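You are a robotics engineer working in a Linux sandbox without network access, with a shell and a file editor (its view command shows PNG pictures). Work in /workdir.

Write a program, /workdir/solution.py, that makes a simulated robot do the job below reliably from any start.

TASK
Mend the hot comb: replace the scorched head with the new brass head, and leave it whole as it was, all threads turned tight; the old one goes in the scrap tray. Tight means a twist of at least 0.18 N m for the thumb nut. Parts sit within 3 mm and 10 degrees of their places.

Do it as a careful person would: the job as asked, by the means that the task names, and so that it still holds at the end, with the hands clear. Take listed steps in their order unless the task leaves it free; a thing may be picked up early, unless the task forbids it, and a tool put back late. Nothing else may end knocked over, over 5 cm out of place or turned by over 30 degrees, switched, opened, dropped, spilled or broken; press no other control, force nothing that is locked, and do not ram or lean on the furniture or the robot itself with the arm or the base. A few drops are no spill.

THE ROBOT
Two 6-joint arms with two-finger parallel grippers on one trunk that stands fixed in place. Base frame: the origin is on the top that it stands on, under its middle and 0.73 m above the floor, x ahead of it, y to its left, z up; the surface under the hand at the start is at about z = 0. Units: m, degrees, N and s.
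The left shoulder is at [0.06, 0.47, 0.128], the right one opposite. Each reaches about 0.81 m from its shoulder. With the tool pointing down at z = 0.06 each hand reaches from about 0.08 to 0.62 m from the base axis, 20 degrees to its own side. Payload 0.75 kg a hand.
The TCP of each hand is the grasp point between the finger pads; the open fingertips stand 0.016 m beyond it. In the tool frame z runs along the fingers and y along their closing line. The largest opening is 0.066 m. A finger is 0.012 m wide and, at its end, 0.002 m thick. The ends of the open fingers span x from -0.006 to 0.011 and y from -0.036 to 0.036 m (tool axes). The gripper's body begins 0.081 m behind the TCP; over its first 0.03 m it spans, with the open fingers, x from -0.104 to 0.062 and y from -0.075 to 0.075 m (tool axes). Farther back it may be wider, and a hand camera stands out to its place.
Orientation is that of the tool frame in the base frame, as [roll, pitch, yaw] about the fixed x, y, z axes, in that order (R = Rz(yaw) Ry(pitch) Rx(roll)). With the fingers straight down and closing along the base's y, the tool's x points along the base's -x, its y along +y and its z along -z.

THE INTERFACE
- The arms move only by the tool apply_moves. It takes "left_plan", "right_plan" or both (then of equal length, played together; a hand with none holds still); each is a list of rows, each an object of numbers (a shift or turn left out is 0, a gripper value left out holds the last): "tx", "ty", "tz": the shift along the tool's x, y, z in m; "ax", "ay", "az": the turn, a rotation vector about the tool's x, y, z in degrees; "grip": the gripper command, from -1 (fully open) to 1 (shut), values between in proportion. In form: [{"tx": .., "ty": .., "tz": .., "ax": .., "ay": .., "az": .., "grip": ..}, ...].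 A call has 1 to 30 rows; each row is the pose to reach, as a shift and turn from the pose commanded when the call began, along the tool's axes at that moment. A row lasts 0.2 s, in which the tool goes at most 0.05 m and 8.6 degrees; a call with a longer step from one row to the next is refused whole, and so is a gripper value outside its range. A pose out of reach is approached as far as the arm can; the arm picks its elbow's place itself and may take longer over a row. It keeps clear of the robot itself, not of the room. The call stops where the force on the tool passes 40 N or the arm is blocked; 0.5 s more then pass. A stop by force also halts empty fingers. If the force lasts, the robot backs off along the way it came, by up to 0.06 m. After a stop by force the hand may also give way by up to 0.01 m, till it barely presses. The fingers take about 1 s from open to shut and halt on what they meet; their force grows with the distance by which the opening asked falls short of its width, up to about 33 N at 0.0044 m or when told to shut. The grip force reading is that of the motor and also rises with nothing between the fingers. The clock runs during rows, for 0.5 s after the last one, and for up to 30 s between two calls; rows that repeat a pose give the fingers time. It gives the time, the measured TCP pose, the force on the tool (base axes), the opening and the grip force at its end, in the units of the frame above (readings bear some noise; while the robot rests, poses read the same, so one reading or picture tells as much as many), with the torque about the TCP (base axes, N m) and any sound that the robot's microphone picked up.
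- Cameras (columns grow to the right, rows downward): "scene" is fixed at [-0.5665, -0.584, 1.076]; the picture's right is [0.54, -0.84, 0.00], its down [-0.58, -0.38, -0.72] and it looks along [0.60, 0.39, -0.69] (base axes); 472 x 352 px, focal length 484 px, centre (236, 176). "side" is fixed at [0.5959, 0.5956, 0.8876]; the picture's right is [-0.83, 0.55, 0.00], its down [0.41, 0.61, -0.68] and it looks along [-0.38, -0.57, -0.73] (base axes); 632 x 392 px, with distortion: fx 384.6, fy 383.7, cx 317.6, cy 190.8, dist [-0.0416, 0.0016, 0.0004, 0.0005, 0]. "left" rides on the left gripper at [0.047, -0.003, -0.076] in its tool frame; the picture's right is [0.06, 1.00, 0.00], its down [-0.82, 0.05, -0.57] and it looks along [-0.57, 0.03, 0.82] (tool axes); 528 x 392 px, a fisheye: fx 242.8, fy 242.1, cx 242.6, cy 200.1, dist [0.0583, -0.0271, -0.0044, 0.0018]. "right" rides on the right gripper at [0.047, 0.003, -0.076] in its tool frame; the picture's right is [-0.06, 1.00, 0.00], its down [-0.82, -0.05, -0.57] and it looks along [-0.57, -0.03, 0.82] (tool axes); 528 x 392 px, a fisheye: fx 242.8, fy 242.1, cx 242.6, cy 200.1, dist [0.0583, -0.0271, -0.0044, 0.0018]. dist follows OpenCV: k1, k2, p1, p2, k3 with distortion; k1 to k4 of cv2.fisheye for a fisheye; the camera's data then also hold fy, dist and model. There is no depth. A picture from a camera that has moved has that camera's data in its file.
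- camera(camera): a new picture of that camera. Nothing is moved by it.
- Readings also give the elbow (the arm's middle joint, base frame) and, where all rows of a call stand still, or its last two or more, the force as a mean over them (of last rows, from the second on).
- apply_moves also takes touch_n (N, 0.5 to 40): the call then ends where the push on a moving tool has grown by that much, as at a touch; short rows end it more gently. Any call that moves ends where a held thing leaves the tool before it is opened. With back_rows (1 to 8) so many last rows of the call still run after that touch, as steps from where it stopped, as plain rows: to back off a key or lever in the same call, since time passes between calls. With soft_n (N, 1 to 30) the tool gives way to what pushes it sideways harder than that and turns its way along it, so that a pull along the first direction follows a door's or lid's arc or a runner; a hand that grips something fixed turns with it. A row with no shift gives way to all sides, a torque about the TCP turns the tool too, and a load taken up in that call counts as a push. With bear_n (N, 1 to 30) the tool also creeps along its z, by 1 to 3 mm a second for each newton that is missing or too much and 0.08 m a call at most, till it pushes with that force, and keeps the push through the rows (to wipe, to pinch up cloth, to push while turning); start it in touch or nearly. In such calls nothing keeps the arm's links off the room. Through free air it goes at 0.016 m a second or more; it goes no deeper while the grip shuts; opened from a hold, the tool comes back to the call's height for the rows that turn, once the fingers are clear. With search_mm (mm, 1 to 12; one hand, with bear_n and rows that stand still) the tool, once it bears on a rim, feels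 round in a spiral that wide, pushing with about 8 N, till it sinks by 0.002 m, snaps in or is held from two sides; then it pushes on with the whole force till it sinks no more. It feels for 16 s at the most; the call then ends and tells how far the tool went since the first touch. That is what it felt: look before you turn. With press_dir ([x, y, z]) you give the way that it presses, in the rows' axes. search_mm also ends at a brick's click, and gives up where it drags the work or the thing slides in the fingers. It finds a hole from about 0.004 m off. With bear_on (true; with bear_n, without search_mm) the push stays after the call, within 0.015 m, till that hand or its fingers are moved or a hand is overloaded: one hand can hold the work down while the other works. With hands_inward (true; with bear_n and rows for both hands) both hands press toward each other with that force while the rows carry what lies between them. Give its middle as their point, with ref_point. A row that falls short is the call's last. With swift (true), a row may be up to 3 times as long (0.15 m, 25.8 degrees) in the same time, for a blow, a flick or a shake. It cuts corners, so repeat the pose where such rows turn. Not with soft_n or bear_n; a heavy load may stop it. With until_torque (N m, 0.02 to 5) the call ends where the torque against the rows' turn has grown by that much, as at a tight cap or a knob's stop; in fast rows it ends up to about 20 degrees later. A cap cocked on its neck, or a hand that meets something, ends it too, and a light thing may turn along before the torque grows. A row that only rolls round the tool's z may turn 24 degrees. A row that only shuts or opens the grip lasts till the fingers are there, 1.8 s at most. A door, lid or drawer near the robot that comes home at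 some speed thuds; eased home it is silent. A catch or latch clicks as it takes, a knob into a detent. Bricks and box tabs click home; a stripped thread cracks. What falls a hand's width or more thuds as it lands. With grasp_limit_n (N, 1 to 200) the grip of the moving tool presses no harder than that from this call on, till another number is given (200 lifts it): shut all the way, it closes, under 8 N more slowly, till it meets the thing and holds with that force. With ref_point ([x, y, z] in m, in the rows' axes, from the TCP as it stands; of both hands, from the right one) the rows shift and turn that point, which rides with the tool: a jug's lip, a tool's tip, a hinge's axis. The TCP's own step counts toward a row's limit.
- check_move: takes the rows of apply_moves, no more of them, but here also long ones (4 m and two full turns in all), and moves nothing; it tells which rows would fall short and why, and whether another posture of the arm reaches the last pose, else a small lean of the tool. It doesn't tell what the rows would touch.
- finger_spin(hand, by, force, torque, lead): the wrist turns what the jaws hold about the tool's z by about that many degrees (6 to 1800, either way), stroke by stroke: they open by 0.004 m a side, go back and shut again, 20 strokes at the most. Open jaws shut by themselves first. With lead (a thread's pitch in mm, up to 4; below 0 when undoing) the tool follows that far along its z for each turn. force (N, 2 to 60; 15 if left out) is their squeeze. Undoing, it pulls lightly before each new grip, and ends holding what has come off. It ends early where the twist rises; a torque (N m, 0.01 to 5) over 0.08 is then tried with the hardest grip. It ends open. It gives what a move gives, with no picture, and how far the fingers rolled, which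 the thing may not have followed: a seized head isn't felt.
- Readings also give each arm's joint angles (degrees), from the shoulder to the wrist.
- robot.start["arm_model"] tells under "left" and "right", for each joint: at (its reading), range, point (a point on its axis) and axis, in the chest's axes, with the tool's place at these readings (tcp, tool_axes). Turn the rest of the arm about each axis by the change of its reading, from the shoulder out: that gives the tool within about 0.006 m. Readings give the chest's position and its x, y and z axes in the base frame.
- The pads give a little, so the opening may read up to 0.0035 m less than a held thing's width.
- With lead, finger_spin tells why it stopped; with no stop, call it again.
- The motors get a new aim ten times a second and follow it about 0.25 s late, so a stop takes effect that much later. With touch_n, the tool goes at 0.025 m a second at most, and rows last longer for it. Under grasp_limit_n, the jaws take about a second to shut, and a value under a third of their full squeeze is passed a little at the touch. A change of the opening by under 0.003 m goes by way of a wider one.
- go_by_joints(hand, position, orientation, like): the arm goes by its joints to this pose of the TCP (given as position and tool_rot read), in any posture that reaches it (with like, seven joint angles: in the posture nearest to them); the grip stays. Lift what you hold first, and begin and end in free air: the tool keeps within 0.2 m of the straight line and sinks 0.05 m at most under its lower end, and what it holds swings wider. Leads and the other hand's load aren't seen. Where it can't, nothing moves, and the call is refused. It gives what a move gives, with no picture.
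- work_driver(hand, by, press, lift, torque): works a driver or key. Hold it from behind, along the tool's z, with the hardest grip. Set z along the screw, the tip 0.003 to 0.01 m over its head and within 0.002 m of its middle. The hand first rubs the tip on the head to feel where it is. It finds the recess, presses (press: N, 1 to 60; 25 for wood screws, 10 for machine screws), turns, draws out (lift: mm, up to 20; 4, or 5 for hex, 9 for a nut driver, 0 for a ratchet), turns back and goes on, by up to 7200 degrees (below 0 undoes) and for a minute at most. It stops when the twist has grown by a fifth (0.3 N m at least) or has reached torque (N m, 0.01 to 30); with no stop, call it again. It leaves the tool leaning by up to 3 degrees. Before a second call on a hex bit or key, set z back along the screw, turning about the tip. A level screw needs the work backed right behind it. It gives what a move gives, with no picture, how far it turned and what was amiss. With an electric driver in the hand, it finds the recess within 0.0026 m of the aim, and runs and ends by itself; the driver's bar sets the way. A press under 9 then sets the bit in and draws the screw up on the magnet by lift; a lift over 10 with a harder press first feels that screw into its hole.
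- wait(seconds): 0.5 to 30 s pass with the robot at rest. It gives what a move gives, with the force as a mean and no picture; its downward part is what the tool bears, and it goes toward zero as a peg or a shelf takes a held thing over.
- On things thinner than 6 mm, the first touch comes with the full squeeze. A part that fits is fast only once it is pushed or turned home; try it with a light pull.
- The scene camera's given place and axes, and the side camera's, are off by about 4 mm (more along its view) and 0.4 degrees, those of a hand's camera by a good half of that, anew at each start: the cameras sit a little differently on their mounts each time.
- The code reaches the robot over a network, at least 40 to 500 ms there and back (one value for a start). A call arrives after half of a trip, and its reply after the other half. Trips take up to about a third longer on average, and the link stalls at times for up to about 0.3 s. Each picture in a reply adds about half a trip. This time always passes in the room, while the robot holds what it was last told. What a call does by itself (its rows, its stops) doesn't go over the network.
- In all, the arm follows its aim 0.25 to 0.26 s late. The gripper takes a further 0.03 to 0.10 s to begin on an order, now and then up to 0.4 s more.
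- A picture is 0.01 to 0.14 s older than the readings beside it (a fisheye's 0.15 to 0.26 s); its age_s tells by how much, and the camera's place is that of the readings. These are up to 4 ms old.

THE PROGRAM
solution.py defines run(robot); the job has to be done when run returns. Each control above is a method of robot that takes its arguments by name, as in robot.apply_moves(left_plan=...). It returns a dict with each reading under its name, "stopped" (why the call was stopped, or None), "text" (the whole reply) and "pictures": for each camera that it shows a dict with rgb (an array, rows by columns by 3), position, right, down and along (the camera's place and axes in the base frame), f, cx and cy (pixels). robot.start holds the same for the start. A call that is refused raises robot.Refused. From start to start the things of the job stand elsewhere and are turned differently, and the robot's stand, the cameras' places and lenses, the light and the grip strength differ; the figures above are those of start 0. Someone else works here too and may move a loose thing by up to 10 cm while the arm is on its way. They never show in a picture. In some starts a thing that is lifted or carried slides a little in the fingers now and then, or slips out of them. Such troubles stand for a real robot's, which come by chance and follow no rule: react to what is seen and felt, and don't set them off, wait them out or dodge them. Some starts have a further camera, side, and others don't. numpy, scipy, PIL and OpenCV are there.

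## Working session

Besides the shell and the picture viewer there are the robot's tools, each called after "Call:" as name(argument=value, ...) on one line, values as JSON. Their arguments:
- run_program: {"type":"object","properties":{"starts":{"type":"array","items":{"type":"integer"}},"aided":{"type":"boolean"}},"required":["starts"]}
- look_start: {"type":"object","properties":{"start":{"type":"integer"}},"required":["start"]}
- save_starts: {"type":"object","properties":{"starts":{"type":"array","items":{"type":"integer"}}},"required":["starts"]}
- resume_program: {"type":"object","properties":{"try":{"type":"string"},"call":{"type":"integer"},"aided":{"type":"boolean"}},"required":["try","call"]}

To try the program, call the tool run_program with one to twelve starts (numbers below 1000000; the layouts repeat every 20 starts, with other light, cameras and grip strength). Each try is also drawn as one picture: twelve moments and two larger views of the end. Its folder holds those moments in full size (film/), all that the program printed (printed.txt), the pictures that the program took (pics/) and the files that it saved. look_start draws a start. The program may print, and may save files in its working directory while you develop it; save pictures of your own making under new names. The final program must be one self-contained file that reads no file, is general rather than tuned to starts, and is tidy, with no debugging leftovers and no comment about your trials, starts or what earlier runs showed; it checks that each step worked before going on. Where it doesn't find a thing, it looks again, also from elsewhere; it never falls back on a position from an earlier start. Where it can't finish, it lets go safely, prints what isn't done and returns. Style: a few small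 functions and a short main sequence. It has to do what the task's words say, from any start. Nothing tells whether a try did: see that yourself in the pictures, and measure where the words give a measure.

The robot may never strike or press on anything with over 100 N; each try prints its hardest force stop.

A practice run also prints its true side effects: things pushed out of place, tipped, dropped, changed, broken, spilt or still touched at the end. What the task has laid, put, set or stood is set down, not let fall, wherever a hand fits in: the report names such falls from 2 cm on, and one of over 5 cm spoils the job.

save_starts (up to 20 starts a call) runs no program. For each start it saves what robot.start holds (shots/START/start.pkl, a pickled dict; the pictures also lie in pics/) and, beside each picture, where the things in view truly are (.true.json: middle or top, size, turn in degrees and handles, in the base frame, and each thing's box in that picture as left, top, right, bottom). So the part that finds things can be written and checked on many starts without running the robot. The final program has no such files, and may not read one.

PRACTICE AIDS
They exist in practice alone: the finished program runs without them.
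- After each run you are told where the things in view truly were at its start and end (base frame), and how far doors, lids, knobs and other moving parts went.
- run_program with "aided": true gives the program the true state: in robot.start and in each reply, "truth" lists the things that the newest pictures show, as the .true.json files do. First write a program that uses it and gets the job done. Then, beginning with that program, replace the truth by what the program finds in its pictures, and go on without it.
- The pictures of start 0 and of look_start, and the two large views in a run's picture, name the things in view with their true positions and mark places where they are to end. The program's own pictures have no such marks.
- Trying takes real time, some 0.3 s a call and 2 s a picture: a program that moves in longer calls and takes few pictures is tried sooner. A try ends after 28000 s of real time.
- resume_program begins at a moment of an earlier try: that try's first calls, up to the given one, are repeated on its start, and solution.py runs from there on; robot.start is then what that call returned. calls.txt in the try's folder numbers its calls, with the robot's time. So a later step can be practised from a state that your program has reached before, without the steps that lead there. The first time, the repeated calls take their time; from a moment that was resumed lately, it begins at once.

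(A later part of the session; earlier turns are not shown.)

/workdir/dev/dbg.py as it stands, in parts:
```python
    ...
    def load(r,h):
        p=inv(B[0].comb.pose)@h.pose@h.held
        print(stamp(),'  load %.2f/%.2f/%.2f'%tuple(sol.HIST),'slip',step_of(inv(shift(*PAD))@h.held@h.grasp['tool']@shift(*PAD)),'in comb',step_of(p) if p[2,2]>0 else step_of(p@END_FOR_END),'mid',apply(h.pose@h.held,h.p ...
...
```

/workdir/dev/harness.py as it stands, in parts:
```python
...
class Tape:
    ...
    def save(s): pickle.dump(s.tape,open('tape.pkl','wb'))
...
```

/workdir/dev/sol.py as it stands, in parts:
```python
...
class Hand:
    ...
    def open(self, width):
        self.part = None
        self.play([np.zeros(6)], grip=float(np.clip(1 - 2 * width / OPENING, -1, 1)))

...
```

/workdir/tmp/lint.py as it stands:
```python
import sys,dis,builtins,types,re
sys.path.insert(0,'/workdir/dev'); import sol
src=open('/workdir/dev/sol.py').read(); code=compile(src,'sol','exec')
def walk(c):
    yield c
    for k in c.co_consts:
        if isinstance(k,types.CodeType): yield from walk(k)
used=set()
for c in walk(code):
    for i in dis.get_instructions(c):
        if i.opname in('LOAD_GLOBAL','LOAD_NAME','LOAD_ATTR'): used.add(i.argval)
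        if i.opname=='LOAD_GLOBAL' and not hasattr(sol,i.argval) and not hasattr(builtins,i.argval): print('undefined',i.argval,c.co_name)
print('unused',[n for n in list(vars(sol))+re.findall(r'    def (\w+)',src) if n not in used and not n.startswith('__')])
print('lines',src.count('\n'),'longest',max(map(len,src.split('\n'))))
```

Call:
run_program(starts=[300,301,302,303,305,306,307,309,311,314,316,319])

```text
start 300: the program ran to its end; ended at 889 s after 452 calls; force stops 0; side effects: none; picture: runs/029_start300/film.png
truly, at the start (base frame, m): brass head middle [0.076, -0.257, 0.007], turned -7.0 degrees; heat guard middle [0.173, -0.027, 0.213], turned -100.0 degrees; thumb nut middle [0.175, -0.015, 0.229], turned -100.0 degrees; scorched head middle [0.173, -0.028, 0.171], turned -100.0 degrees; scrap top [0.23, 0.23, 0.004], turned -100.0 degrees; black hair swatch middle [0.191, 0.41, 0.009], turned 176.0 degrees; leaflet middle [0.422, 0.185, 0.133], turned -105.0 degrees; scrap tray middle [0.23, 0.23, 0.013], turned -100.0 degrees
truly, at the end (base frame, m): brass head middle [0.172, -0.028, 0.171], turned -101.0 degrees; heat guard middle [0.173, -0.027, 0.213], turned -101.0 degrees; thumb nut middle [0.175, -0.015, 0.229], turned 73.0 degrees; scorched head middle [0.228, 0.226, 0.04], turned -11.0 degrees; scrap top [0.23, 0.23, 0.004], turned -100.0 degrees; black hair swatch middle [0.191, 0.41, 0.009], turned 176.0 degrees; leaflet middle [0.422, 0.185, 0.133], turned -105.0 degrees; scrap tray middle [0.23, 0.23, 0.013], turned -100.0 degrees
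The comb is mended.

start 301: the program ran to its end; ended at 716 s after 365 calls; force stops 0; side effects: none; picture: runs/029_start301/film.png
truly, at the start (base frame, m): brass head middle [0.174, 0.033, 0.036], turned 121.0 degrees; heat guard middle [0.138, -0.063, 0.213], turned -100.0 degrees; thumb nut middle [0.14, -0.05, 0.229], turned -100.0 degrees; scorched head middle [0.138, -0.063, 0.171], turned -100.0 degrees; scrap top [0.195, 0.194, 0.004], turned -100.0 degrees; black hair swatch middle [0.156, 0.374, 0.009], turned 176.0 degrees; leaflet middle [0.429, 0.19, 0.133], turned -82.0 degrees; scrap tray middle [0.195, 0.194, 0.013], turned -100.0 degrees; peg block middle [0.106, -0.237, 0.017], turned -100.0 degrees
truly, at the end (base frame, m): brass head middle [0.137, -0.063, 0.171], turned -101.0 degrees; heat guard middle [0.138, -0.062, 0.213], turned -101.0 degrees; thumb nut middle [0.14, -0.05, 0.229], turned -130.0 degrees; scorched head middle [0.196, 0.194, 0.04], turned -26.0 degrees; scrap top [0.195, 0.194, 0.004], turned -100.0 degrees; black hair swatch middle [0.156, 0.374, 0.009], turned 176.0 degrees; leaflet middle [0.429, 0.19, 0.133], turned -82.0 degrees; scrap tray middle [0.195, 0.194, 0.013], turned -100.0 degrees; peg block middle [0.106, -0.237, 0.017], turned -100.0 degrees
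The comb is mended.

start 302: the program ran to its end; ended at 694 s after 392 calls; force stops 0; side effects: none; picture: runs/029_start302/film.png
truly, at the start (base frame, m): brass head middle [0.082, -0.077, 0.036], turned -106.0 degrees; heat guard middle [0.138, -0.133, 0.213], turned -100.0 degrees; thumb nut middle [0.14, -0.121, 0.229], turned -100.0 degrees; scorched head middle [0.138, -0.134, 0.171], turned -100.0 degrees; scrap top [0.195, 0.124, 0.004], turned -100.0 degrees; black hair swatch middle [0.156, 0.304, 0.009], turned 176.0 degrees; peg block middle [0.106, -0.307, 0.017], turned -100.0 degrees; leaflet middle [0.443, 0.12, 0.133], turned -112.0 degrees
truly, at the end (base frame, m): brass head middle [0.138, -0.134, 0.171], turned -100.0 degrees; heat guard middle [0.138, -0.132, 0.213], turned -101.0 degrees; thumb nut middle [0.14, -0.121, 0.229], turned 176.0 degrees; scorched head middle [0.192, 0.127, 0.04], turned -160.0 degrees; scrap top [0.195, 0.124, 0.004], turned -100.0 degrees; black hair swatch middle [0.156, 0.304, 0.009], turned 176.0 degrees; leaflet middle [0.443, 0.12, 0.133], turned -112.0 degrees
Setback: the scorched head has shifted in the fingers.
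The comb is mended.

start 303: the program ran to its end; ended at 721 s after 360 calls; force stops 0; side effects: none; picture: runs/029_start303/film.png
truly, at the start (base frame, m): brass head middle [0.212, 0.109, 0.036], turned 168.0 degrees; heat guard middle [0.138, 0.079, 0.213], turned -100.0 degrees; thumb nut middle [0.14, 0.091, 0.229], turned -100.0 degrees; scorched head middle [0.138, 0.078, 0.171], turned -100.0 degrees; scrap top [0.194, 0.336, 0.004], turned -100.0 degrees; leaflet middle [0.363, 0.337, 0.133], turned -90.0 degrees; scrap tray middle [0.194, 0.336, 0.013], turned -100.0 degrees; black hair swatch middle [0.156, 0.516, 0.009], turned 176.0 degrees
truly, at the end (base frame, m): brass head middle [0.138, 0.078, 0.171], turned -100.0 degrees; heat guard middle [0.138, 0.079, 0.213], turned -100.0 degrees; thumb nut middle [0.14, 0.092, 0.229], turned 165.0 degrees; scorched head middle [0.193, 0.336, 0.04], turned 50.0 degrees; scrap top [0.194, 0.336, 0.004], turned -100.0 degrees; leaflet middle [0.363, 0.337, 0.133], turned -90.0 degrees; scrap tray middle [0.194, 0.336, 0.013], turned -100.0 degrees; black hair swatch middle [0.156, 0.516, 0.009], turned 176.0 degrees
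The comb is mended.

start 305: the program ran to its end; ended at 830 s after 395 calls; force stops 0; side effects: none; picture: runs/029_start305/film.png
truly, at the start (base frame, m): brass head middle [0.3, -0.158, 0.007], turned 165.0 degrees; heat guard middle [0.244, -0.098, 0.213], turned -100.0 degrees; thumb nut middle [0.246, -0.085, 0.229], turned -100.0 degrees; scorched head middle [0.244, -0.099, 0.171], turned -100.0 degrees; scrap top [0.301, 0.159, 0.004], turned -100.0 degrees; black hair swatch middle [0.262, 0.339, 0.009], turned 176.0 degrees; peg block middle [0.212, -0.272, 0.017], turned -100.0 degrees; scrap tray middle [0.301, 0.159, 0.013], turned -100.0 degrees; leaflet middle [0.499, 0.143, 0.133], turned -104.0 degrees
truly, at the end (base frame, m): brass head middle [0.244, -0.098, 0.171], turned -100.0 degrees; heat guard middle [0.244, -0.097, 0.213], turned -101.0 degrees; thumb nut middle [0.246, -0.085, 0.229], turned 104.0 degrees; scorched head middle [0.303, 0.155, 0.04], turned -86.0 degrees; scrap top [0.301, 0.159, 0.004], turned -100.0 degrees; black hair swatch middle [0.262, 0.339, 0.009], turned 176.0 degrees; peg block middle [0.212, -0.272, 0.017], turned -100.0 degrees; scrap tray middle [0.301, 0.159, 0.013], turned -100.0 degrees
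The comb is mended.

start 306: the program ran to its end; ended at 791 s after 436 calls; force stops 0; side effects: none; picture: runs/029_start306/film.png
truly, at the start (base frame, m): brass head middle [0.362, -0.064, 0.036], turned 76.0 degrees; heat guard middle [0.314, -0.027, 0.213], turned -100.0 degrees; thumb nut middle [0.317, -0.015, 0.229], turned -100.0 degrees; scorched head middle [0.314, -0.028, 0.171], turned -100.0 degrees; scrap top [0.372, 0.23, 0.004], turned -100.0 degrees; black hair swatch middle [0.333, 0.41, 0.009], turned 176.0 degrees; scrap tray middle [0.372, 0.23, 0.013], turned -100.0 degrees; peg block middle [0.283, -0.201, 0.017], turned -100.0 degrees
truly, at the end (base frame, m): brass head middle [0.315, -0.028, 0.171], turned -100.0 degrees; heat guard middle [0.315, -0.027, 0.213], turned -100.0 degrees; thumb nut middle [0.317, -0.015, 0.229], turned 108.0 degrees; scorched head middle [0.375, 0.226, 0.04], turned -70.0 degrees; scrap top [0.372, 0.23, 0.004], turned -100.0 degrees; black hair swatch middle [0.333, 0.41, 0.009], turned 176.0 degrees; scrap tray middle [0.372, 0.23, 0.013], turned -100.0 degrees; peg block middle [0.283, -0.201, 0.017], turned -100.0 degrees
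The comb is mended.

start 307: the program ran to its end; ended at 726 s after 351 calls; force stops 0; side effects: none; picture: runs/029_start307/film.png
truly, at the start (base frame, m): brass head middle [0.132, -0.204, 0.036], turned -149.0 degrees; heat guard middle [0.244, -0.098, 0.213], turned -100.0 degrees; thumb nut middle [0.246, -0.085, 0.229], turned -100.0 degrees; scorched head middle [0.244, -0.099, 0.171], turned -100.0 degrees; scrap top [0.301, 0.159, 0.004], turned -100.0 degrees; black hair swatch middle [0.262, 0.339, 0.009], turned 176.0 degrees; peg block middle [0.212, -0.272, 0.017], turned -100.0 degrees; scrap tray middle [0.301, 0.159, 0.013], turned -100.0 degrees
truly, at the end (base frame, m): brass head middle [0.244, -0.098, 0.171], turned -100.0 degrees; heat guard middle [0.244, -0.097, 0.213], turned -101.0 degrees; thumb nut middle [0.246, -0.085, 0.229], turned 92.0 degrees; scorched head middle [0.302, 0.155, 0.04], turned -85.0 degrees; scrap top [0.301, 0.159, 0.004], turned -100.0 degrees; black hair swatch middle [0.262, 0.339, 0.009], turned 176.0 degrees; peg block middle [0.212, -0.272, 0.017], turned -100.0 degrees; scrap tray middle [0.301, 0.159, 0.013], turned -100.0 degrees
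The comb is mended.

start 309: the program ran to its end; ended at 905 s after 419 calls; force stops 0; side effects: none; picture: runs/029_start309/film.png
truly, at the start (base frame, m): brass head middle [0.482, -0.144, 0.007], turned -129.0 degrees; heat guard middle [0.314, 0.043, 0.213], turned -100.0 degrees; thumb nut middle [0.317, 0.056, 0.229], turned -100.0 degrees; scorched head middle [0.314, 0.043, 0.171], turned -100.0 degrees; scrap top [0.372, 0.3, 0.004], turned -100.0 degrees; black hair swatch middle [0.333, 0.48, 0.009], turned 176.0 degrees; scrap tray middle [0.372, 0.3, 0.013], turned -100.0 degrees; leaflet middle [0.574, 0.263, 0.133], turned -93.0 degrees
truly, at the end (base frame, m): brass head middle [0.314, 0.043, 0.171], turned -101.0 degrees; heat guard middle [0.314, 0.043, 0.213], turned -100.0 degrees; thumb nut middle [0.317, 0.056, 0.229], turned 159.0 degrees; scorched head middle [0.375, 0.302, 0.04], turned 6.0 degrees; scrap top [0.372, 0.3, 0.004], turned -100.0 degrees; black hair swatch middle [0.333, 0.48, 0.009], turned 176.0 degrees; scrap tray middle [0.372, 0.3, 0.013], turned -100.0 degrees; leaflet middle [0.574, 0.263, 0.133], turned -93.0 degrees
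The comb is mended.

start 311: the program ran to its end; ended at 938 s after 403 calls; force stops 0; side effects: none; picture: runs/029_start311/film.png
truly, at the start (base frame, m): brass head middle [0.142, -0.183, 0.036], turned -136.0 degrees; heat guard middle [0.208, 0.008, 0.213], turned -100.0 degrees; thumb nut middle [0.211, 0.021, 0.229], turned -100.0 degrees; scorched head middle [0.208, 0.007, 0.171], turned -100.0 degrees; scrap top [0.265, 0.265, 0.004], turned -100.0 degrees; black hair swatch middle [0.227, 0.445, 0.009], turned 176.0 degrees; scrap tray middle [0.265, 0.265, 0.013], turned -100.0 degrees; leaflet middle [0.467, 0.177, 0.133], turned -110.0 degrees
truly, at the end (base frame, m): brass head middle [0.208, 0.008, 0.171], turned -100.0 degrees; heat guard middle [0.208, 0.009, 0.213], turned -101.0 degrees; thumb nut middle [0.211, 0.021, 0.229], turned -87.0 degrees; scorched head middle [0.264, 0.267, 0.04], turned -70.0 degrees; scrap top [0.265, 0.265, 0.004], turned -100.0 degrees; black hair swatch middle [0.227, 0.445, 0.009], turned 176.0 degrees; scrap tray middle [0.265, 0.265, 0.013], turned -100.0 degrees; leaflet middle [0.467, 0.177, 0.133], turned -110.0 degrees
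Setback: the scorched head has shifted in the fingers.
The comb is mended.

start 314: the program ran to its end; ended at 702 s after 374 calls; force stops 0; side effects: none; picture: runs/029_start314/film.png
truly, at the start (base frame, m): brass head middle [0.257, -0.179, 0.036], turned -146.0 degrees; heat guard middle [0.173, 0.043, 0.213], turned -100.0 degrees; thumb nut middle [0.175, 0.056, 0.229], turned -100.0 degrees; scorched head middle [0.173, 0.043, 0.171], turned -100.0 degrees; scrap top [0.23, 0.3, 0.004], turned -100.0 degrees; black hair swatch middle [0.191, 0.48, 0.009], turned 176.0 degrees; leaflet middle [0.454, 0.269, 0.133], turned -105.0 degrees; scrap tray middle [0.23, 0.3, 0.013], turned -100.0 degrees
truly, at the end (base frame, m): brass head middle [0.173, 0.043, 0.171], turned -99.0 degrees; heat guard middle [0.173, 0.044, 0.213], turned -101.0 degrees; thumb nut middle [0.175, 0.056, 0.229], turned -51.0 degrees; scorched head middle [0.233, 0.303, 0.04], turned 21.0 degrees; scrap top [0.23, 0.3, 0.004], turned -100.0 degrees; black hair swatch middle [0.191, 0.48, 0.009], turned 176.0 degrees; leaflet middle [0.454, 0.269, 0.133], turned -105.0 degrees; scrap tray middle [0.23, 0.3, 0.013], turned -100.0 degrees
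The comb is mended.

start 316: the program ran to its end; ended at 765 s after 397 calls; force stops 0; side effects: none; picture: runs/029_start316/film.png
truly, at the start (base frame, m): brass head middle [0.126, -0.01, 0.023], turned -119.0 degrees; heat guard middle [0.208, 0.008, 0.213], turned -100.0 degrees; thumb nut middle [0.211, 0.021, 0.229], turned -100.0 degrees; scorched head middle [0.208, 0.007, 0.171], turned -100.0 degrees; scrap top [0.265, 0.265, 0.004], turned -100.0 degrees; leaflet middle [0.487, 0.251, 0.133], turned -107.0 degrees; scrap tray middle [0.265, 0.265, 0.013], turned -100.0 degrees; black hair swatch middle [0.227, 0.445, 0.009], turned 176.0 degrees
truly, at the end (base frame, m): brass head middle [0.208, 0.008, 0.171], turned -100.0 degrees; heat guard middle [0.208, 0.009, 0.213], turned -101.0 degrees; thumb nut middle [0.211, 0.021, 0.229], turned 143.0 degrees; scorched head middle [0.268, 0.264, 0.04], turned 4.0 degrees; scrap top [0.265, 0.265, 0.004], turned -100.0 degrees; leaflet middle [0.487, 0.251, 0.133], turned -107.0 degrees; scrap tray middle [0.265, 0.265, 0.013], turned -100.0 degrees
The comb is mended.

start 319: the program ran to its end; ended at 925 s after 429 calls; force stops 0; side effects: none; picture: runs/029_start319/film.png
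truly, at the start (base frame, m): brass head middle [0.138, -0.131, 0.007], turned 40.0 degrees; heat guard middle [0.314, -0.098, 0.213], turned -100.0 degrees; thumb nut middle [0.317, -0.085, 0.229], turned -100.0 degrees; scorched head middle [0.314, -0.099, 0.171], turned -100.0 degrees; scrap top [0.372, 0.159, 0.004], turned -100.0 degrees; black hair swatch middle [0.333, 0.339, 0.009], turned 176.0 degrees; peg block middle [0.211, -0.236, 0.017], turned -72.0 degrees; scrap tray middle [0.372, 0.159, 0.013], turned -100.0 degrees
truly, at the end (base frame, m): brass head middle [0.314, -0.098, 0.171], turned -100.0 degrees; heat guard middle [0.315, -0.097, 0.213], turned -101.0 degrees; thumb nut middle [0.317, -0.085, 0.229], turned -62.0 degrees; scorched head middle [0.374, 0.157, 0.04], turned -70.0 degrees; scrap top [0.372, 0.159, 0.004], turned -100.0 degrees; black hair swatch middle [0.333, 0.339, 0.009], turned 176.0 degrees; peg block middle [0.211, -0.236, 0.017], turned -72.0 degrees
The comb is mended.
```

View /workdir/runs/029_start311/film.png

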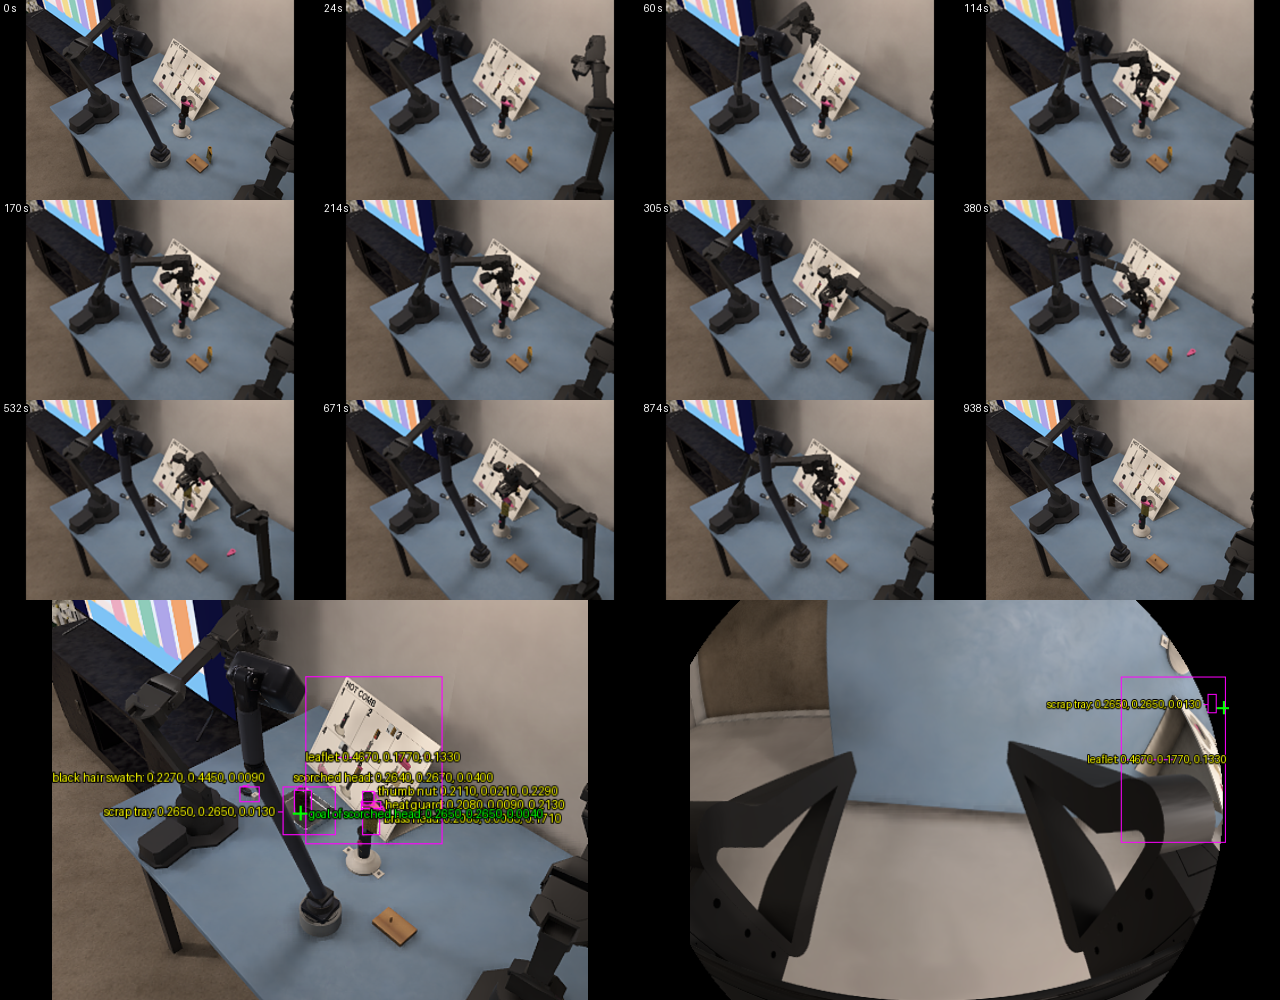

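```bash
cd /workdir; ls runs/029_start311; head -5 runs/029_start311/calls.txt | cut -c1-250; ls runs/029_start311/pics | wc -l; ls runs/029_start311/pics | tr '\n' ' ' | cut -c1-1500
```

```text
calls.txt
film
film.png
pics
printed.txt
solution.py
1 4.4 s apply_moves
2 5.8 s apply_moves
3 6.4 s camera
4 11.2 s apply_moves
5 14.6 s apply_moves
170
000_left.json 000_left.png 000_right.json 000_right.png 000_scene.json 000_scene.png 000_side.json 000_side.png 004_right.json 004_right.png 008_right.json 008_right.png 011_right.json 011_right.png 014_right.json 014_right.png 023_left.json 023_left.png 027_left.json 027_left.png 030_left.json 030_left.png 033_left.json 033_left.png 039_left.json 039_left.png 043_left.json 043_left.png 045_left.json 045_left.png 048_left.json 048_left.png 105_left.json 105_left.png 107_left.json 107_left.png 110_left.json 110_left.png 119_left.json 119_left.png 123_left.json 123_left.png 134_left.json 134_left.png 140_right.json 140_right.png 143_right.json 143_right.png 152_right.json 152_right.png 156_right.json 156_right.png 167_right.json 167_right.png 173_left.json 173_left.png 176_left.json 176_left.png 186_left.json 186_left.png 197_left.json 197_left.png 200_left.json 200_left.png 203_left.json 203_left.png 212_left.json 212_left.png 215_left.json 215_left.png 218_left.json 218_left.png 228_left.json 228_left.png 235_right.json 235_right.png 238_right.json 238_right.png 247_right.json 247_right.png 250_right.json 250_right.png 252_right.json 252_right.png 254_right.json 254_right.png 260_right.json 260_right.png 264_right.json 264_right.png 267_right.json 267_right.png 269_right.json 269_right.png 271_right.json 271_right.png 274_right.json 274_right.png 276_right.json 276_right.png 278_right.json 278_right.png 280_right.json 280_right.png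 282_right.json 282_right.png 288_right.json 
```

```bash
cd /workdir; ls runs/029_start302/pics | grep png | tr '\n' ' ' | cut -c1-700; python - <<'EOF'
from PIL import Image
import glob,re
def row(d,lo,hi):
    fs=[f for f in sorted(glob.glob(f'runs/{d}/pics/*.png')) if lo<=int(f.split('/')[-1][:3])<=hi]
    return fs
A=row('029_start311',176,215)[:6]
print(A)
W=Image.new('RGB',(396*3,294*2))
for i,f in enumerate(A): W.paste(Image.open(f).resize((396,294)),(396*(i%3),294*(i//3)))
W.save('tmp/m311.png')
EOF
```

```text
000_left.png 000_right.png 000_scene.png 000_side.png 002_right.png 006_right.png 009_right.png 011_right.png 020_left.png 024_left.png 026_left.png 029_left.png 037_right.png 041_right.png 043_right.png 046_right.png 104_right.png 107_right.png 110_right.png 119_right.png 122_right.png 133_right.png 137_right.png 140_right.png 149_right.png 152_right.png 163_right.png 167_right.png 170_right.png 179_right.png 194_right.png 198_right.png 206_right.png 212_right.png 215_right.png 227_right.png 231_right.png 234_right.png 242_right.png 244_right.png 247_right.png 249_right.png 254_right.png 258_right.png 261_right.png 263_right.png 266_right.png 268_right.png 270_right.png 272_right.png 274_ri
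['runs/029_start311/pics/176_left.png', 'runs/029_start311/pics/186_left.png', 'runs/029_start311/pics/197_left.png', 'runs/029_start311/pics/200_left.png', 'runs/029_start311/pics/203_left.png', 'runs/029_start311/pics/212_left.png']
```

View /workdir/tmp/m311.png

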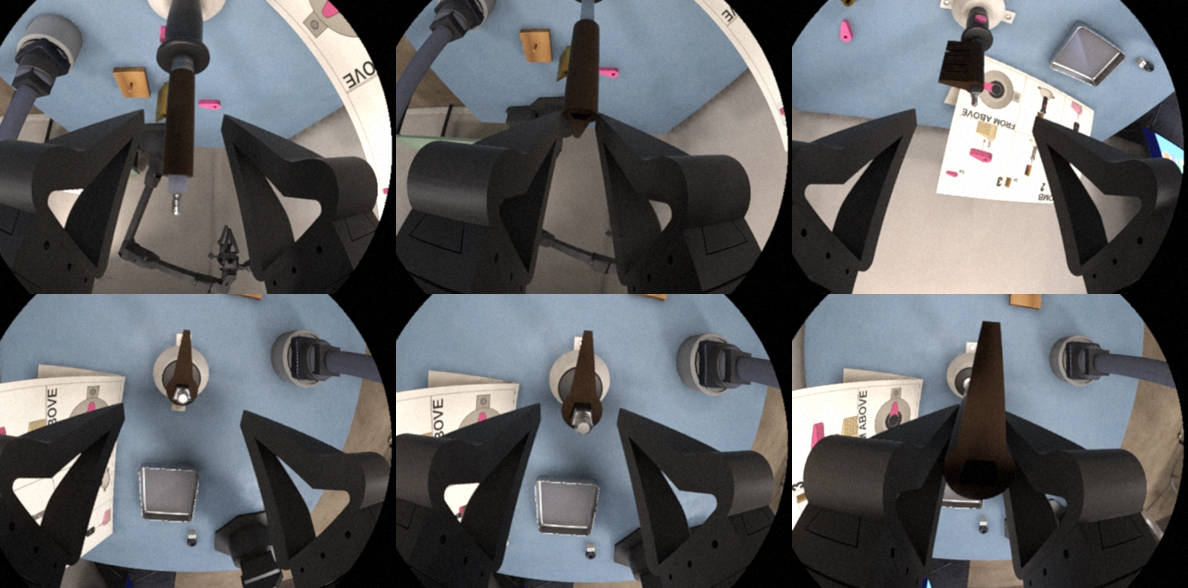

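Call:
run_program(starts=[304,308,310,312,313,315,317,318,420,426,449,479])

```text
start 304: the program ran to its end; ended at 767 s after 383 calls; force stops 0; side effects: none; picture: runs/030_start304/film.png
truly, at the start (base frame, m): brass head middle [0.294, -0.08, 0.036], turned 100.0 degrees; heat guard middle [0.244, -0.027, 0.213], turned -100.0 degrees; thumb nut middle [0.246, -0.015, 0.229], turned -100.0 degrees; scorched head middle [0.244, -0.028, 0.171], turned -100.0 degrees; scrap top [0.301, 0.23, 0.004], turned -100.0 degrees; black hair swatch middle [0.262, 0.41, 0.009], turned 176.0 degrees; scrap tray middle [0.301, 0.23, 0.013], turned -100.0 degrees; leaflet middle [0.529, 0.211, 0.133], turned -89.0 degrees; peg block middle [0.212, -0.201, 0.017], turned -100.0 degrees
truly, at the end (base frame, m): brass head middle [0.244, -0.028, 0.171], turned -101.0 degrees; heat guard middle [0.244, -0.026, 0.213], turned -101.0 degrees; thumb nut middle [0.246, -0.015, 0.229], turned 125.0 degrees; scorched head middle [0.303, 0.231, 0.04], turned -10.0 degrees; scrap top [0.301, 0.23, 0.004], turned -100.0 degrees; black hair swatch middle [0.262, 0.41, 0.009], turned 176.0 degrees; scrap tray middle [0.301, 0.23, 0.013], turned -100.0 degrees; leaflet middle [0.529, 0.211, 0.133], turned -89.0 degrees; peg block middle [0.212, -0.201, 0.017], turned -100.0 degrees
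The comb is mended.

start 308: the program ran to its end; ended at 681 s after 375 calls; force stops 0; side effects: none; picture: runs/030_start308/film.png
truly, at the start (base frame, m): brass head middle [0.197, -0.087, 0.036], turned -121.0 degrees; heat guard middle [0.138, -0.133, 0.213], turned -100.0 degrees; thumb nut middle [0.14, -0.121, 0.229], turned -100.0 degrees; scorched head middle [0.138, -0.134, 0.171], turned -100.0 degrees; scrap top [0.195, 0.124, 0.004], turned -100.0 degrees; black hair swatch middle [0.156, 0.304, 0.009], turned 176.0 degrees; peg block middle [0.106, -0.307, 0.017], turned -100.0 degrees
truly, at the end (base frame, m): brass head middle [0.138, -0.134, 0.171], turned -99.0 degrees; heat guard middle [0.137, -0.133, 0.213], turned -100.0 degrees; thumb nut middle [0.14, -0.121, 0.229], turned 161.0 degrees; scorched head middle [0.193, 0.125, 0.04], turned -40.0 degrees; scrap top [0.195, 0.124, 0.004], turned -100.0 degrees; black hair swatch middle [0.156, 0.304, 0.009], turned 176.0 degrees; peg block middle [0.106, -0.307, 0.017], turned -100.0 degrees
The comb is mended.

start 310: the program ran to its end; ended at 787 s after 367 calls; force stops 0; side effects: none; picture: runs/030_start310/film.png
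truly, at the start (base frame, m): brass head middle [0.186, -0.182, 0.036], turned -125.0 degrees; heat guard middle [0.138, -0.063, 0.213], turned -100.0 degrees; thumb nut middle [0.14, -0.05, 0.229], turned -100.0 degrees; scorched head middle [0.138, -0.063, 0.171], turned -100.0 degrees; scrap top [0.195, 0.194, 0.004], turned -100.0 degrees; black hair swatch middle [0.156, 0.374, 0.009], turned 176.0 degrees; leaflet middle [0.436, 0.2, 0.133], turned -93.0 degrees; peg block middle [0.243, -0.183, 0.017], turned -83.0 degrees; scrap tray middle [0.195, 0.194, 0.013], turned -100.0 degrees
truly, at the end (base frame, m): brass head middle [0.138, -0.063, 0.171], turned -101.0 degrees; heat guard middle [0.138, -0.062, 0.213], turned -101.0 degrees; thumb nut middle [0.14, -0.05, 0.229], turned 80.0 degrees; scorched head middle [0.194, 0.193, 0.04], turned -26.0 degrees; scrap top [0.195, 0.194, 0.004], turned -100.0 degrees; black hair swatch middle [0.156, 0.374, 0.009], turned 176.0 degrees; leaflet middle [0.436, 0.2, 0.133], turned -93.0 degrees; peg block middle [0.243, -0.183, 0.017], turned -83.0 degrees; scrap tray middle [0.195, 0.194, 0.013], turned -100.0 degrees
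The comb is mended.

start 312: the program ran to its end; ended at 729 s after 377 calls; force stops 0; side effects: none; picture: runs/030_start312/film.png
truly, at the start (base frame, m): brass head middle [0.05, -0.312, 0.036], turned 168.0 degrees; heat guard middle [0.173, -0.098, 0.213], turned -100.0 degrees; thumb nut middle [0.175, -0.085, 0.229], turned -100.0 degrees; scorched head middle [0.173, -0.099, 0.171], turned -100.0 degrees; scrap top [0.23, 0.159, 0.004], turned -100.0 degrees; black hair swatch middle [0.191, 0.339, 0.009], turned 176.0 degrees; leaflet middle [0.456, 0.168, 0.133], turned -101.0 degrees; peg block middle [0.141, -0.272, 0.017], turned -100.0 degrees
truly, at the end (base frame, m): brass head middle [0.173, -0.098, 0.171], turned -100.0 degrees; heat guard middle [0.173, -0.097, 0.213], turned -101.0 degrees; thumb nut middle [0.175, -0.085, 0.229], turned -177.0 degrees; scorched head middle [0.229, 0.157, 0.04], turned -26.0 degrees; scrap top [0.23, 0.159, 0.004], turned -100.0 degrees; black hair swatch middle [0.191, 0.339, 0.009], turned 176.0 degrees; leaflet middle [0.456, 0.168, 0.133], turned -101.0 degrees; peg block middle [0.141, -0.272, 0.017], turned -100.0 degrees
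The comb is mended.

start 313: the program ran to its end; ended at 778 s after 369 calls; force stops 0; side effects: none; picture: runs/030_start313/film.png
truly, at the start (base frame, m): brass head middle [0.189, -0.231, 0.036], turned 80.0 degrees; heat guard middle [0.173, -0.169, 0.213], turned -100.0 degrees; thumb nut middle [0.175, -0.156, 0.229], turned -100.0 degrees; scorched head middle [0.173, -0.169, 0.171], turned -100.0 degrees; scrap top [0.23, 0.088, 0.004], turned -100.0 degrees; black hair swatch middle [0.191, 0.268, 0.009], turned 176.0 degrees; peg block middle [0.141, -0.343, 0.017], turned -100.0 degrees
truly, at the end (base frame, m): brass head middle [0.173, -0.169, 0.171], turned -101.0 degrees; heat guard middle [0.173, -0.168, 0.213], turned -101.0 degrees; thumb nut middle [0.175, -0.156, 0.229], turned 176.0 degrees; scorched head middle [0.232, 0.092, 0.04], turned -41.0 degrees; scrap top [0.23, 0.088, 0.004], turned -100.0 degrees; black hair swatch middle [0.191, 0.268, 0.009], turned 176.0 degrees; peg block middle [0.141, -0.343, 0.017], turned -100.0 degrees
The comb is mended.

start 315: the program ran to its end; ended at 784 s after 394 calls; force stops 0; side effects: none; picture: runs/030_start315/film.png
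truly, at the start (base frame, m): brass head middle [0.099, -0.092, 0.036], turned -27.0 degrees; heat guard middle [0.173, -0.098, 0.213], turned -100.0 degrees; thumb nut middle [0.175, -0.085, 0.229], turned -100.0 degrees; scorched head middle [0.173, -0.099, 0.171], turned -100.0 degrees; scrap top [0.23, 0.159, 0.004], turned -100.0 degrees; black hair swatch middle [0.191, 0.339, 0.009], turned 176.0 degrees; peg block middle [0.141, -0.272, 0.017], turned -100.0 degrees; leaflet middle [0.451, 0.136, 0.133], turned -89.0 degrees; scrap tray middle [0.23, 0.159, 0.013], turned -100.0 degrees
truly, at the end (base frame, m): brass head middle [0.173, -0.099, 0.171], turned -100.0 degrees; heat guard middle [0.173, -0.098, 0.213], turned -101.0 degrees; thumb nut middle [0.175, -0.085, 0.229], turned 41.0 degrees; scorched head middle [0.231, 0.155, 0.04], turned -26.0 degrees; scrap top [0.23, 0.159, 0.004], turned -100.0 degrees; black hair swatch middle [0.191, 0.339, 0.009], turned 176.0 degrees; peg block middle [0.141, -0.272, 0.017], turned -100.0 degrees; leaflet middle [0.451, 0.136, 0.133], turned -89.0 degrees; scrap tray middle [0.23, 0.159, 0.013], turned -100.0 degrees
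The comb is mended.

start 317: the program ran to its end; ended at 675 s after 361 calls; force stops 0; side effects: none; picture: runs/030_start317/film.png
truly, at the start (base frame, m): brass head middle [0.137, -0.082, 0.036], turned 26.0 degrees; heat guard middle [0.208, -0.133, 0.213], turned -100.0 degrees; thumb nut middle [0.211, -0.121, 0.229], turned -100.0 degrees; scorched head middle [0.208, -0.134, 0.171], turned -100.0 degrees; scrap top [0.265, 0.124, 0.004], turned -100.0 degrees; black hair swatch middle [0.227, 0.303, 0.009], turned 176.0 degrees; peg block middle [0.177, -0.308, 0.017], turned -100.0 degrees
truly, at the end (base frame, m): brass head middle [0.208, -0.134, 0.171], turned -101.0 degrees; heat guard middle [0.208, -0.133, 0.213], turned -101.0 degrees; thumb nut middle [0.211, -0.121, 0.229], turned -144.0 degrees; scorched head middle [0.267, 0.126, 0.04], turned -146.0 degrees; scrap top [0.265, 0.123, 0.004], turned -100.0 degrees; black hair swatch middle [0.227, 0.303, 0.009], turned 176.0 degrees; leaflet middle [0.456, 0.069, 0.133], turned -112.0 degrees; peg block middle [0.177, -0.308, 0.017], turned -100.0 degrees
The comb is mended.

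start 318: the program ran to its end; ended at 843 s after 424 calls; force stops 0; side effects: none; picture: runs/030_start318/film.png
truly, at the start (base frame, m): brass head middle [0.184, 0.012, 0.036], turned 169.0 degrees; heat guard middle [0.208, -0.063, 0.213], turned -100.0 degrees; thumb nut middle [0.211, -0.05, 0.229], turned -100.0 degrees; scorched head middle [0.208, -0.063, 0.171], turned -100.0 degrees; scrap top [0.265, 0.194, 0.004], turned -100.0 degrees; black hair swatch middle [0.227, 0.374, 0.009], turned 176.0 degrees; peg block middle [0.177, -0.237, 0.017], turned -100.0 degrees; scrap tray middle [0.265, 0.194, 0.013], turned -100.0 degrees
truly, at the end (base frame, m): brass head middle [0.208, -0.063, 0.171], turned -100.0 degrees; heat guard middle [0.209, -0.062, 0.213], turned -101.0 degrees; thumb nut middle [0.211, -0.05, 0.229], turned 27.0 degrees; scorched head middle [0.265, 0.196, 0.04], turned -11.0 degrees; scrap top [0.265, 0.194, 0.004], turned -100.0 degrees; black hair swatch middle [0.227, 0.374, 0.009], turned 176.0 degrees; peg block middle [0.177, -0.237, 0.017], turned -100.0 degrees; scrap tray middle [0.265, 0.194, 0.013], turned -100.0 degrees
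The comb is mended.

start 420: the program ran to its end; ended at 965 s after 493 calls; force stops 0; side effects: none; picture: runs/030_start420/film.png
truly, at the start (base frame, m): brass head middle [0.076, -0.257, 0.007], turned -7.0 degrees; heat guard middle [0.173, -0.027, 0.213], turned -100.0 degrees; thumb nut middle [0.175, -0.015, 0.229], turned -100.0 degrees; scorched head middle [0.173, -0.028, 0.171], turned -100.0 degrees; scrap top [0.23, 0.23, 0.004], turned -100.0 degrees; black hair swatch middle [0.191, 0.41, 0.009], turned 176.0 degrees; leaflet middle [0.422, 0.185, 0.133], turned -105.0 degrees; scrap tray middle [0.23, 0.23, 0.013], turned -100.0 degrees
truly, at the end (base frame, m): brass head middle [0.172, -0.028, 0.171], turned -102.0 degrees; heat guard middle [0.173, -0.027, 0.213], turned -101.0 degrees; thumb nut middle [0.175, -0.015, 0.229], turned 87.0 degrees; scorched head middle [0.231, 0.227, 0.04], turned -9.0 degrees; scrap top [0.23, 0.23, 0.004], turned -100.0 degrees; black hair swatch middle [0.191, 0.41, 0.009], turned 176.0 degrees; leaflet middle [0.422, 0.185, 0.133], turned -105.0 degrees; scrap tray middle [0.23, 0.23, 0.013], turned -100.0 degrees
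Setback: the brass head slipped out of the fingers.
The comb is mended.

start 426: the program ran to its end; ended at 998 s after 464 calls; force stops 0; side effects: none; picture: runs/030_start426/film.png
truly, at the start (base frame, m): brass head middle [0.362, -0.064, 0.036], turned 76.0 degrees; heat guard middle [0.314, -0.027, 0.213], turned -100.0 degrees; thumb nut middle [0.317, -0.015, 0.229], turned -100.0 degrees; scorched head middle [0.314, -0.028, 0.171], turned -100.0 degrees; scrap top [0.372, 0.23, 0.004], turned -100.0 degrees; black hair swatch middle [0.333, 0.41, 0.009], turned 176.0 degrees; scrap tray middle [0.372, 0.23, 0.013], turned -100.0 degrees; peg block middle [0.283, -0.201, 0.017], turned -100.0 degrees
truly, at the end (base frame, m): brass head middle [0.315, -0.028, 0.171], turned -98.0 degrees; heat guard middle [0.315, -0.027, 0.213], turned -96.0 degrees; thumb nut middle [0.317, -0.015, 0.229], turned -109.0 degrees; scorched head middle [0.374, 0.227, 0.04], turned -70.0 degrees; scrap top [0.372, 0.23, 0.004], turned -100.0 degrees; black hair swatch middle [0.333, 0.41, 0.009], turned 176.0 degrees; scrap tray middle [0.372, 0.23, 0.013], turned -100.0 degrees; peg block middle [0.283, -0.201, 0.017], turned -100.0 degrees
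Setback: the brass head has shifted in the fingers.
The comb is mended.

start 449: the program ran to its end; ended at 728 s after 396 calls; force stops 0; side effects: none; picture: runs/030_start449/film.png
truly, at the start (base frame, m): brass head middle [0.482, -0.144, 0.007], turned -129.0 degrees; heat guard middle [0.314, 0.043, 0.213], turned -100.0 degrees; thumb nut middle [0.317, 0.056, 0.229], turned -100.0 degrees; scorched head middle [0.314, 0.043, 0.171], turned -100.0 degrees; scrap top [0.372, 0.3, 0.004], turned -100.0 degrees; black hair swatch middle [0.333, 0.48, 0.009], turned 176.0 degrees; scrap tray middle [0.372, 0.3, 0.013], turned -100.0 degrees; leaflet middle [0.574, 0.263, 0.133], turned -93.0 degrees
truly, at the end (base frame, m): brass head middle [0.314, 0.043, 0.171], turned -102.0 degrees; heat guard middle [0.314, 0.043, 0.213], turned -100.0 degrees; thumb nut middle [0.317, 0.056, 0.229], turned 139.0 degrees; scorched head middle [0.374, 0.297, 0.04], turned -56.0 degrees; scrap top [0.372, 0.3, 0.004], turned -100.0 degrees; black hair swatch middle [0.333, 0.48, 0.009], turned 176.0 degrees; scrap tray middle [0.372, 0.3, 0.013], turned -100.0 degrees; leaflet middle [0.574, 0.263, 0.133], turned -93.0 degrees
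The comb is mended.

start 479: the program ran to its end; ended at 783 s after 422 calls; force stops 0; side effects: none; picture: runs/030_start479/film.png
truly, at the start (base frame, m): brass head middle [0.138, -0.131, 0.007], turned 40.0 degrees; heat guard middle [0.314, -0.098, 0.213], turned -100.0 degrees; thumb nut middle [0.317, -0.085, 0.229], turned -100.0 degrees; scorched head middle [0.314, -0.099, 0.171], turned -100.0 degrees; scrap top [0.372, 0.159, 0.004], turned -100.0 degrees; black hair swatch middle [0.333, 0.339, 0.009], turned 176.0 degrees; peg block middle [0.211, -0.236, 0.017], turned -72.0 degrees; scrap tray middle [0.372, 0.159, 0.013], turned -100.0 degrees
truly, at the end (base frame, m): brass head middle [0.314, -0.099, 0.171], turned -101.0 degrees; heat guard middle [0.314, -0.098, 0.213], turned -101.0 degrees; thumb nut middle [0.317, -0.085, 0.229], turned 151.0 degrees; scorched head middle [0.374, 0.16, 0.04], turned -10.0 degrees; scrap top [0.372, 0.159, 0.004], turned -100.0 degrees; black hair swatch middle [0.333, 0.339, 0.009], turned 176.0 degrees; peg block middle [0.211, -0.236, 0.017], turned -72.0 degrees
The comb is mended.
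```

```bash
cd /workdir; for s in 420 426; do echo $s; ls runs/030_start$s/pics | grep png | sed 's/.png//;s/_right/R/;s/_left/L/' | tr '\n' ' '; echo; done; ls runs/030_start420/film; python - <<'EOF'
import json,glob,numpy as np
for s in (420,426):
    out=[]
    for f in sorted(glob.glob(f'runs/030_start{s}/pics/*.json')):
        n=int(f.split('/')[-1][:3])
        if 195<n<400:
            j=json.load(open(f)); out.append('%d:%s'%(n,(1000*np.array(j['position'])).round().astype(int).tolist()))
    print(s,' '.join(out).replace(', ',','))
EOF
```

```text
420
000L 000R 000_scene 000_side 004R 008R 010R 013R 021L 025L 028L 030L 039R 042R 045R 047R 109R 112R 115R 124R 127R 139R 146L 149L 158L 161L 172L 177L 180L 190L 193L 198L 208L 214R 217R 232R 236R 239R 242R 246R 252R 255R 258R 267R 274R 284R 289R 292R 301R 306R 316R 319R 322R 331R 335R 337R 339R 345R 349R 353R 355R 357R 359R 361R 363R 366R 368R 370R 372R 374R 379R 385L 388L 396L 399L 401L 403L 408L 415L 418L 420L 422L 424L 429L 436R 439R 447R 450R 452R 454R 459R 463R 470R 472R 477R 479R 482R 484R 486R 539R 
426
000L 000R 000_scene 000_side 004R 008R 011R 013R 022L 026L 029L 031L 041R 044R 047R 049R 117R 119R 122R 131R 135R 146R 152L 155L 164L 169L 180L 184L 187L 196L 199L 202L 213L 218R 222R 230R 235R 245R 251R 254R 263R 278R 281R 289R 294R 296R 298R 303R 310R 313R 315R 317R 319R 321R 324R 326R 328R 333R 339L 342L 350L 354L 356L 358L 364L 370L 373L 375L 380L 386R 389R 397R 400R 402R 404R 410R 414R 417R 419R 421R 423R 429R 431R 434R 436R 438R 512R 
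00_0s.png
01_30s.png
02_101s.png
03_129s.png
04_164s.png
05_232s.png
06_289s.png
07_407s.png
08_510s.png
09_635s.png
10_876s.png
11_965s.png
420 198:[129,253,92] 208:[82,263,107] 214:[79,-306,170] 217:[77,-307,129] 232:[79,-49,360] 236:[226,-115,359] 239:[35,-275,247] 242:[97,-312,244] 246:[181,-234,159] 252:[11,-190,158] 255:[91,-213,157] 258:[92,-215,128] 267:[87,-216,122] 274:[323,-310,131] 284:[309,-316,154] 289:[306,-295,173] 292:[290,-294,141] 301:[268,-293,143] 306:[303,-285,70] 316:[294,-341,64] 319:[444,-197,121] 322:[419,-200,79] 331:[395,-200,92] 335:[159,-104,310] 337:[131,-100,316] 339:[176,-106,316] 345:[160,-101,308] 349:[160,-102,298] 353:[161,-104,292] 355:[159,-105,285] 357:[158,-106,263] 359:[158,-106,249] 361:[157,-105,241] 363:[157,-106,231] 366:[157,-106,222] 368:[157,-106,214] 370:[157,-106,207] 372:[156,-106,200] 374:[156,-106,192] 379:[139,-153,232] 385:[-14,258,115] 388:[-4,243,88] 396:[9,233,91] 399:[194,70,310]
426 196:[324,71,313] 199:[330,330,154] 202:[338,325,104] 213:[319,365,112] 218:[334,-162,155] 222:[337,-152,120] 230:[337,-142,123] 235:[424,-179,141] 245:[431,-153,142] 251:[372,-361,141] 254:[378,-344,101] 263:[384,-326,107] 278:[442,-127,149] 281:[432,-146,96] 289:[430,-165,108] 294:[296,-89,327] 296:[266,-78,351] 298:[321,-79,343] 303:[295,-75,339] 310:[294,-76,330] 313:[295,-76,322] 315:[294,-77,321] 317:[294,-77,310] 319:[294,-78,309] 321:[292,-81,289] 324:[292,-80,271] 326:[292,-80,250] 328:[292,-80,228] 333:[286,-101,272] 339:[75,223,121] 342:[92,213,88] 350:[108,217,93] 354:[324,60,308] 356:[346,63,322] 358:[303,65,302] 364:[327,64,309] 370:[324,65,300] 373:[324,63,293] 375:[325,62,270] 380:[330,97,317] 386:[160,-242,141] 389:[155,-230,108] 397:[151,-222,108]
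```

View /workdir/runs/030_start420/film.png

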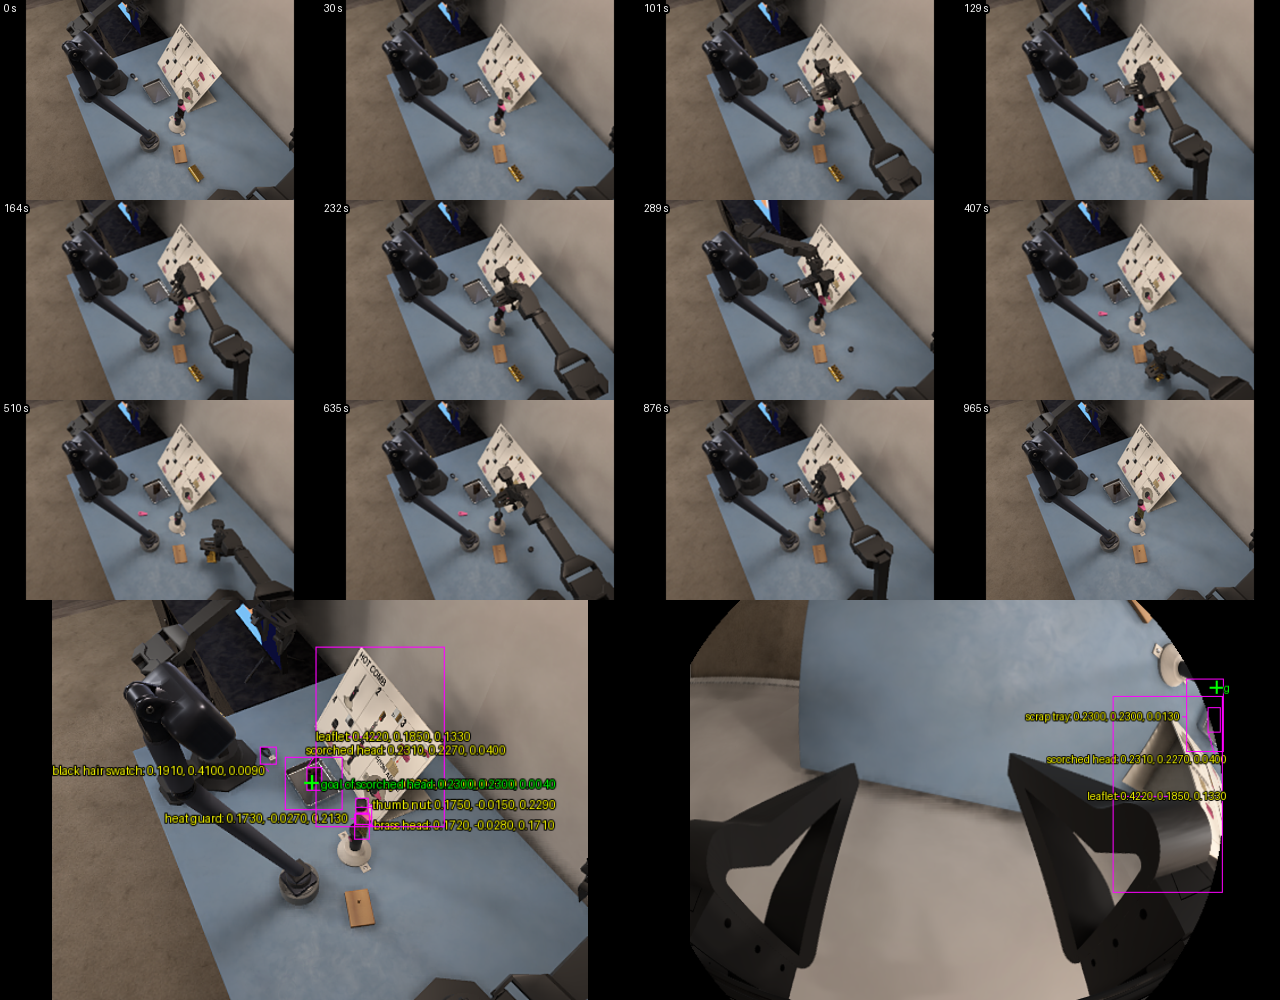

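```bash
cd /workdir; python - <<'EOF'
from PIL import Image, ImageDraw
import glob
rows=[('030_start420',(217,239,246,267)),('030_start426',(222,230,235,245)),('029_start302',(170,179,194,198))]
W=Image.new('RGB',(330*4,245*3))
for r,(d,ns) in enumerate(rows):
    for c,n in enumerate(ns):
        im=Image.open(glob.glob(f'runs/{d}/pics/{n:03d}_*.png')[0]).resize((330,245)); ImageDraw.Draw(im).text((4,4),f'{d[-3:]} {n}',fill='yellow'); W.paste(im,(330*c,245*r))
W.save('tmp/m_setbacks.png')
EOF
sed -n 215,232p runs/030_start420/calls.txt | tr '\n' ';'; md5sum solution.py runs/030_start420/solution.py; python tmp/lint.py
```

```text
215 477.9 s apply_moves;216 478.1 s camera;217 483.9 s apply_moves;218 484.1 s camera;219 485.4 s apply_moves;220 486.9 s apply_moves;221 487.1 s camera;222 488.9 s apply_moves;223 490.0 s apply_moves;224 491.1 s apply_moves;225 492.2 s apply_moves;226 493.8 s apply_moves;227 495.6 s apply_moves;228 497.3 s apply_moves;229 498.6 s apply_moves;230 498.8 s camera;231 506.0 s apply_moves;232 510.0 s apply_moves;97d0dcbefc8808ff6e1d453020c11f28  solution.py
97d0dcbefc8808ff6e1d453020c11f28  runs/030_start420/solution.py
unused ['run', 'across', 'tool', 'height', 'cost', 'sunk', 'centre', 'places']
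lines 1392 longest 149
```

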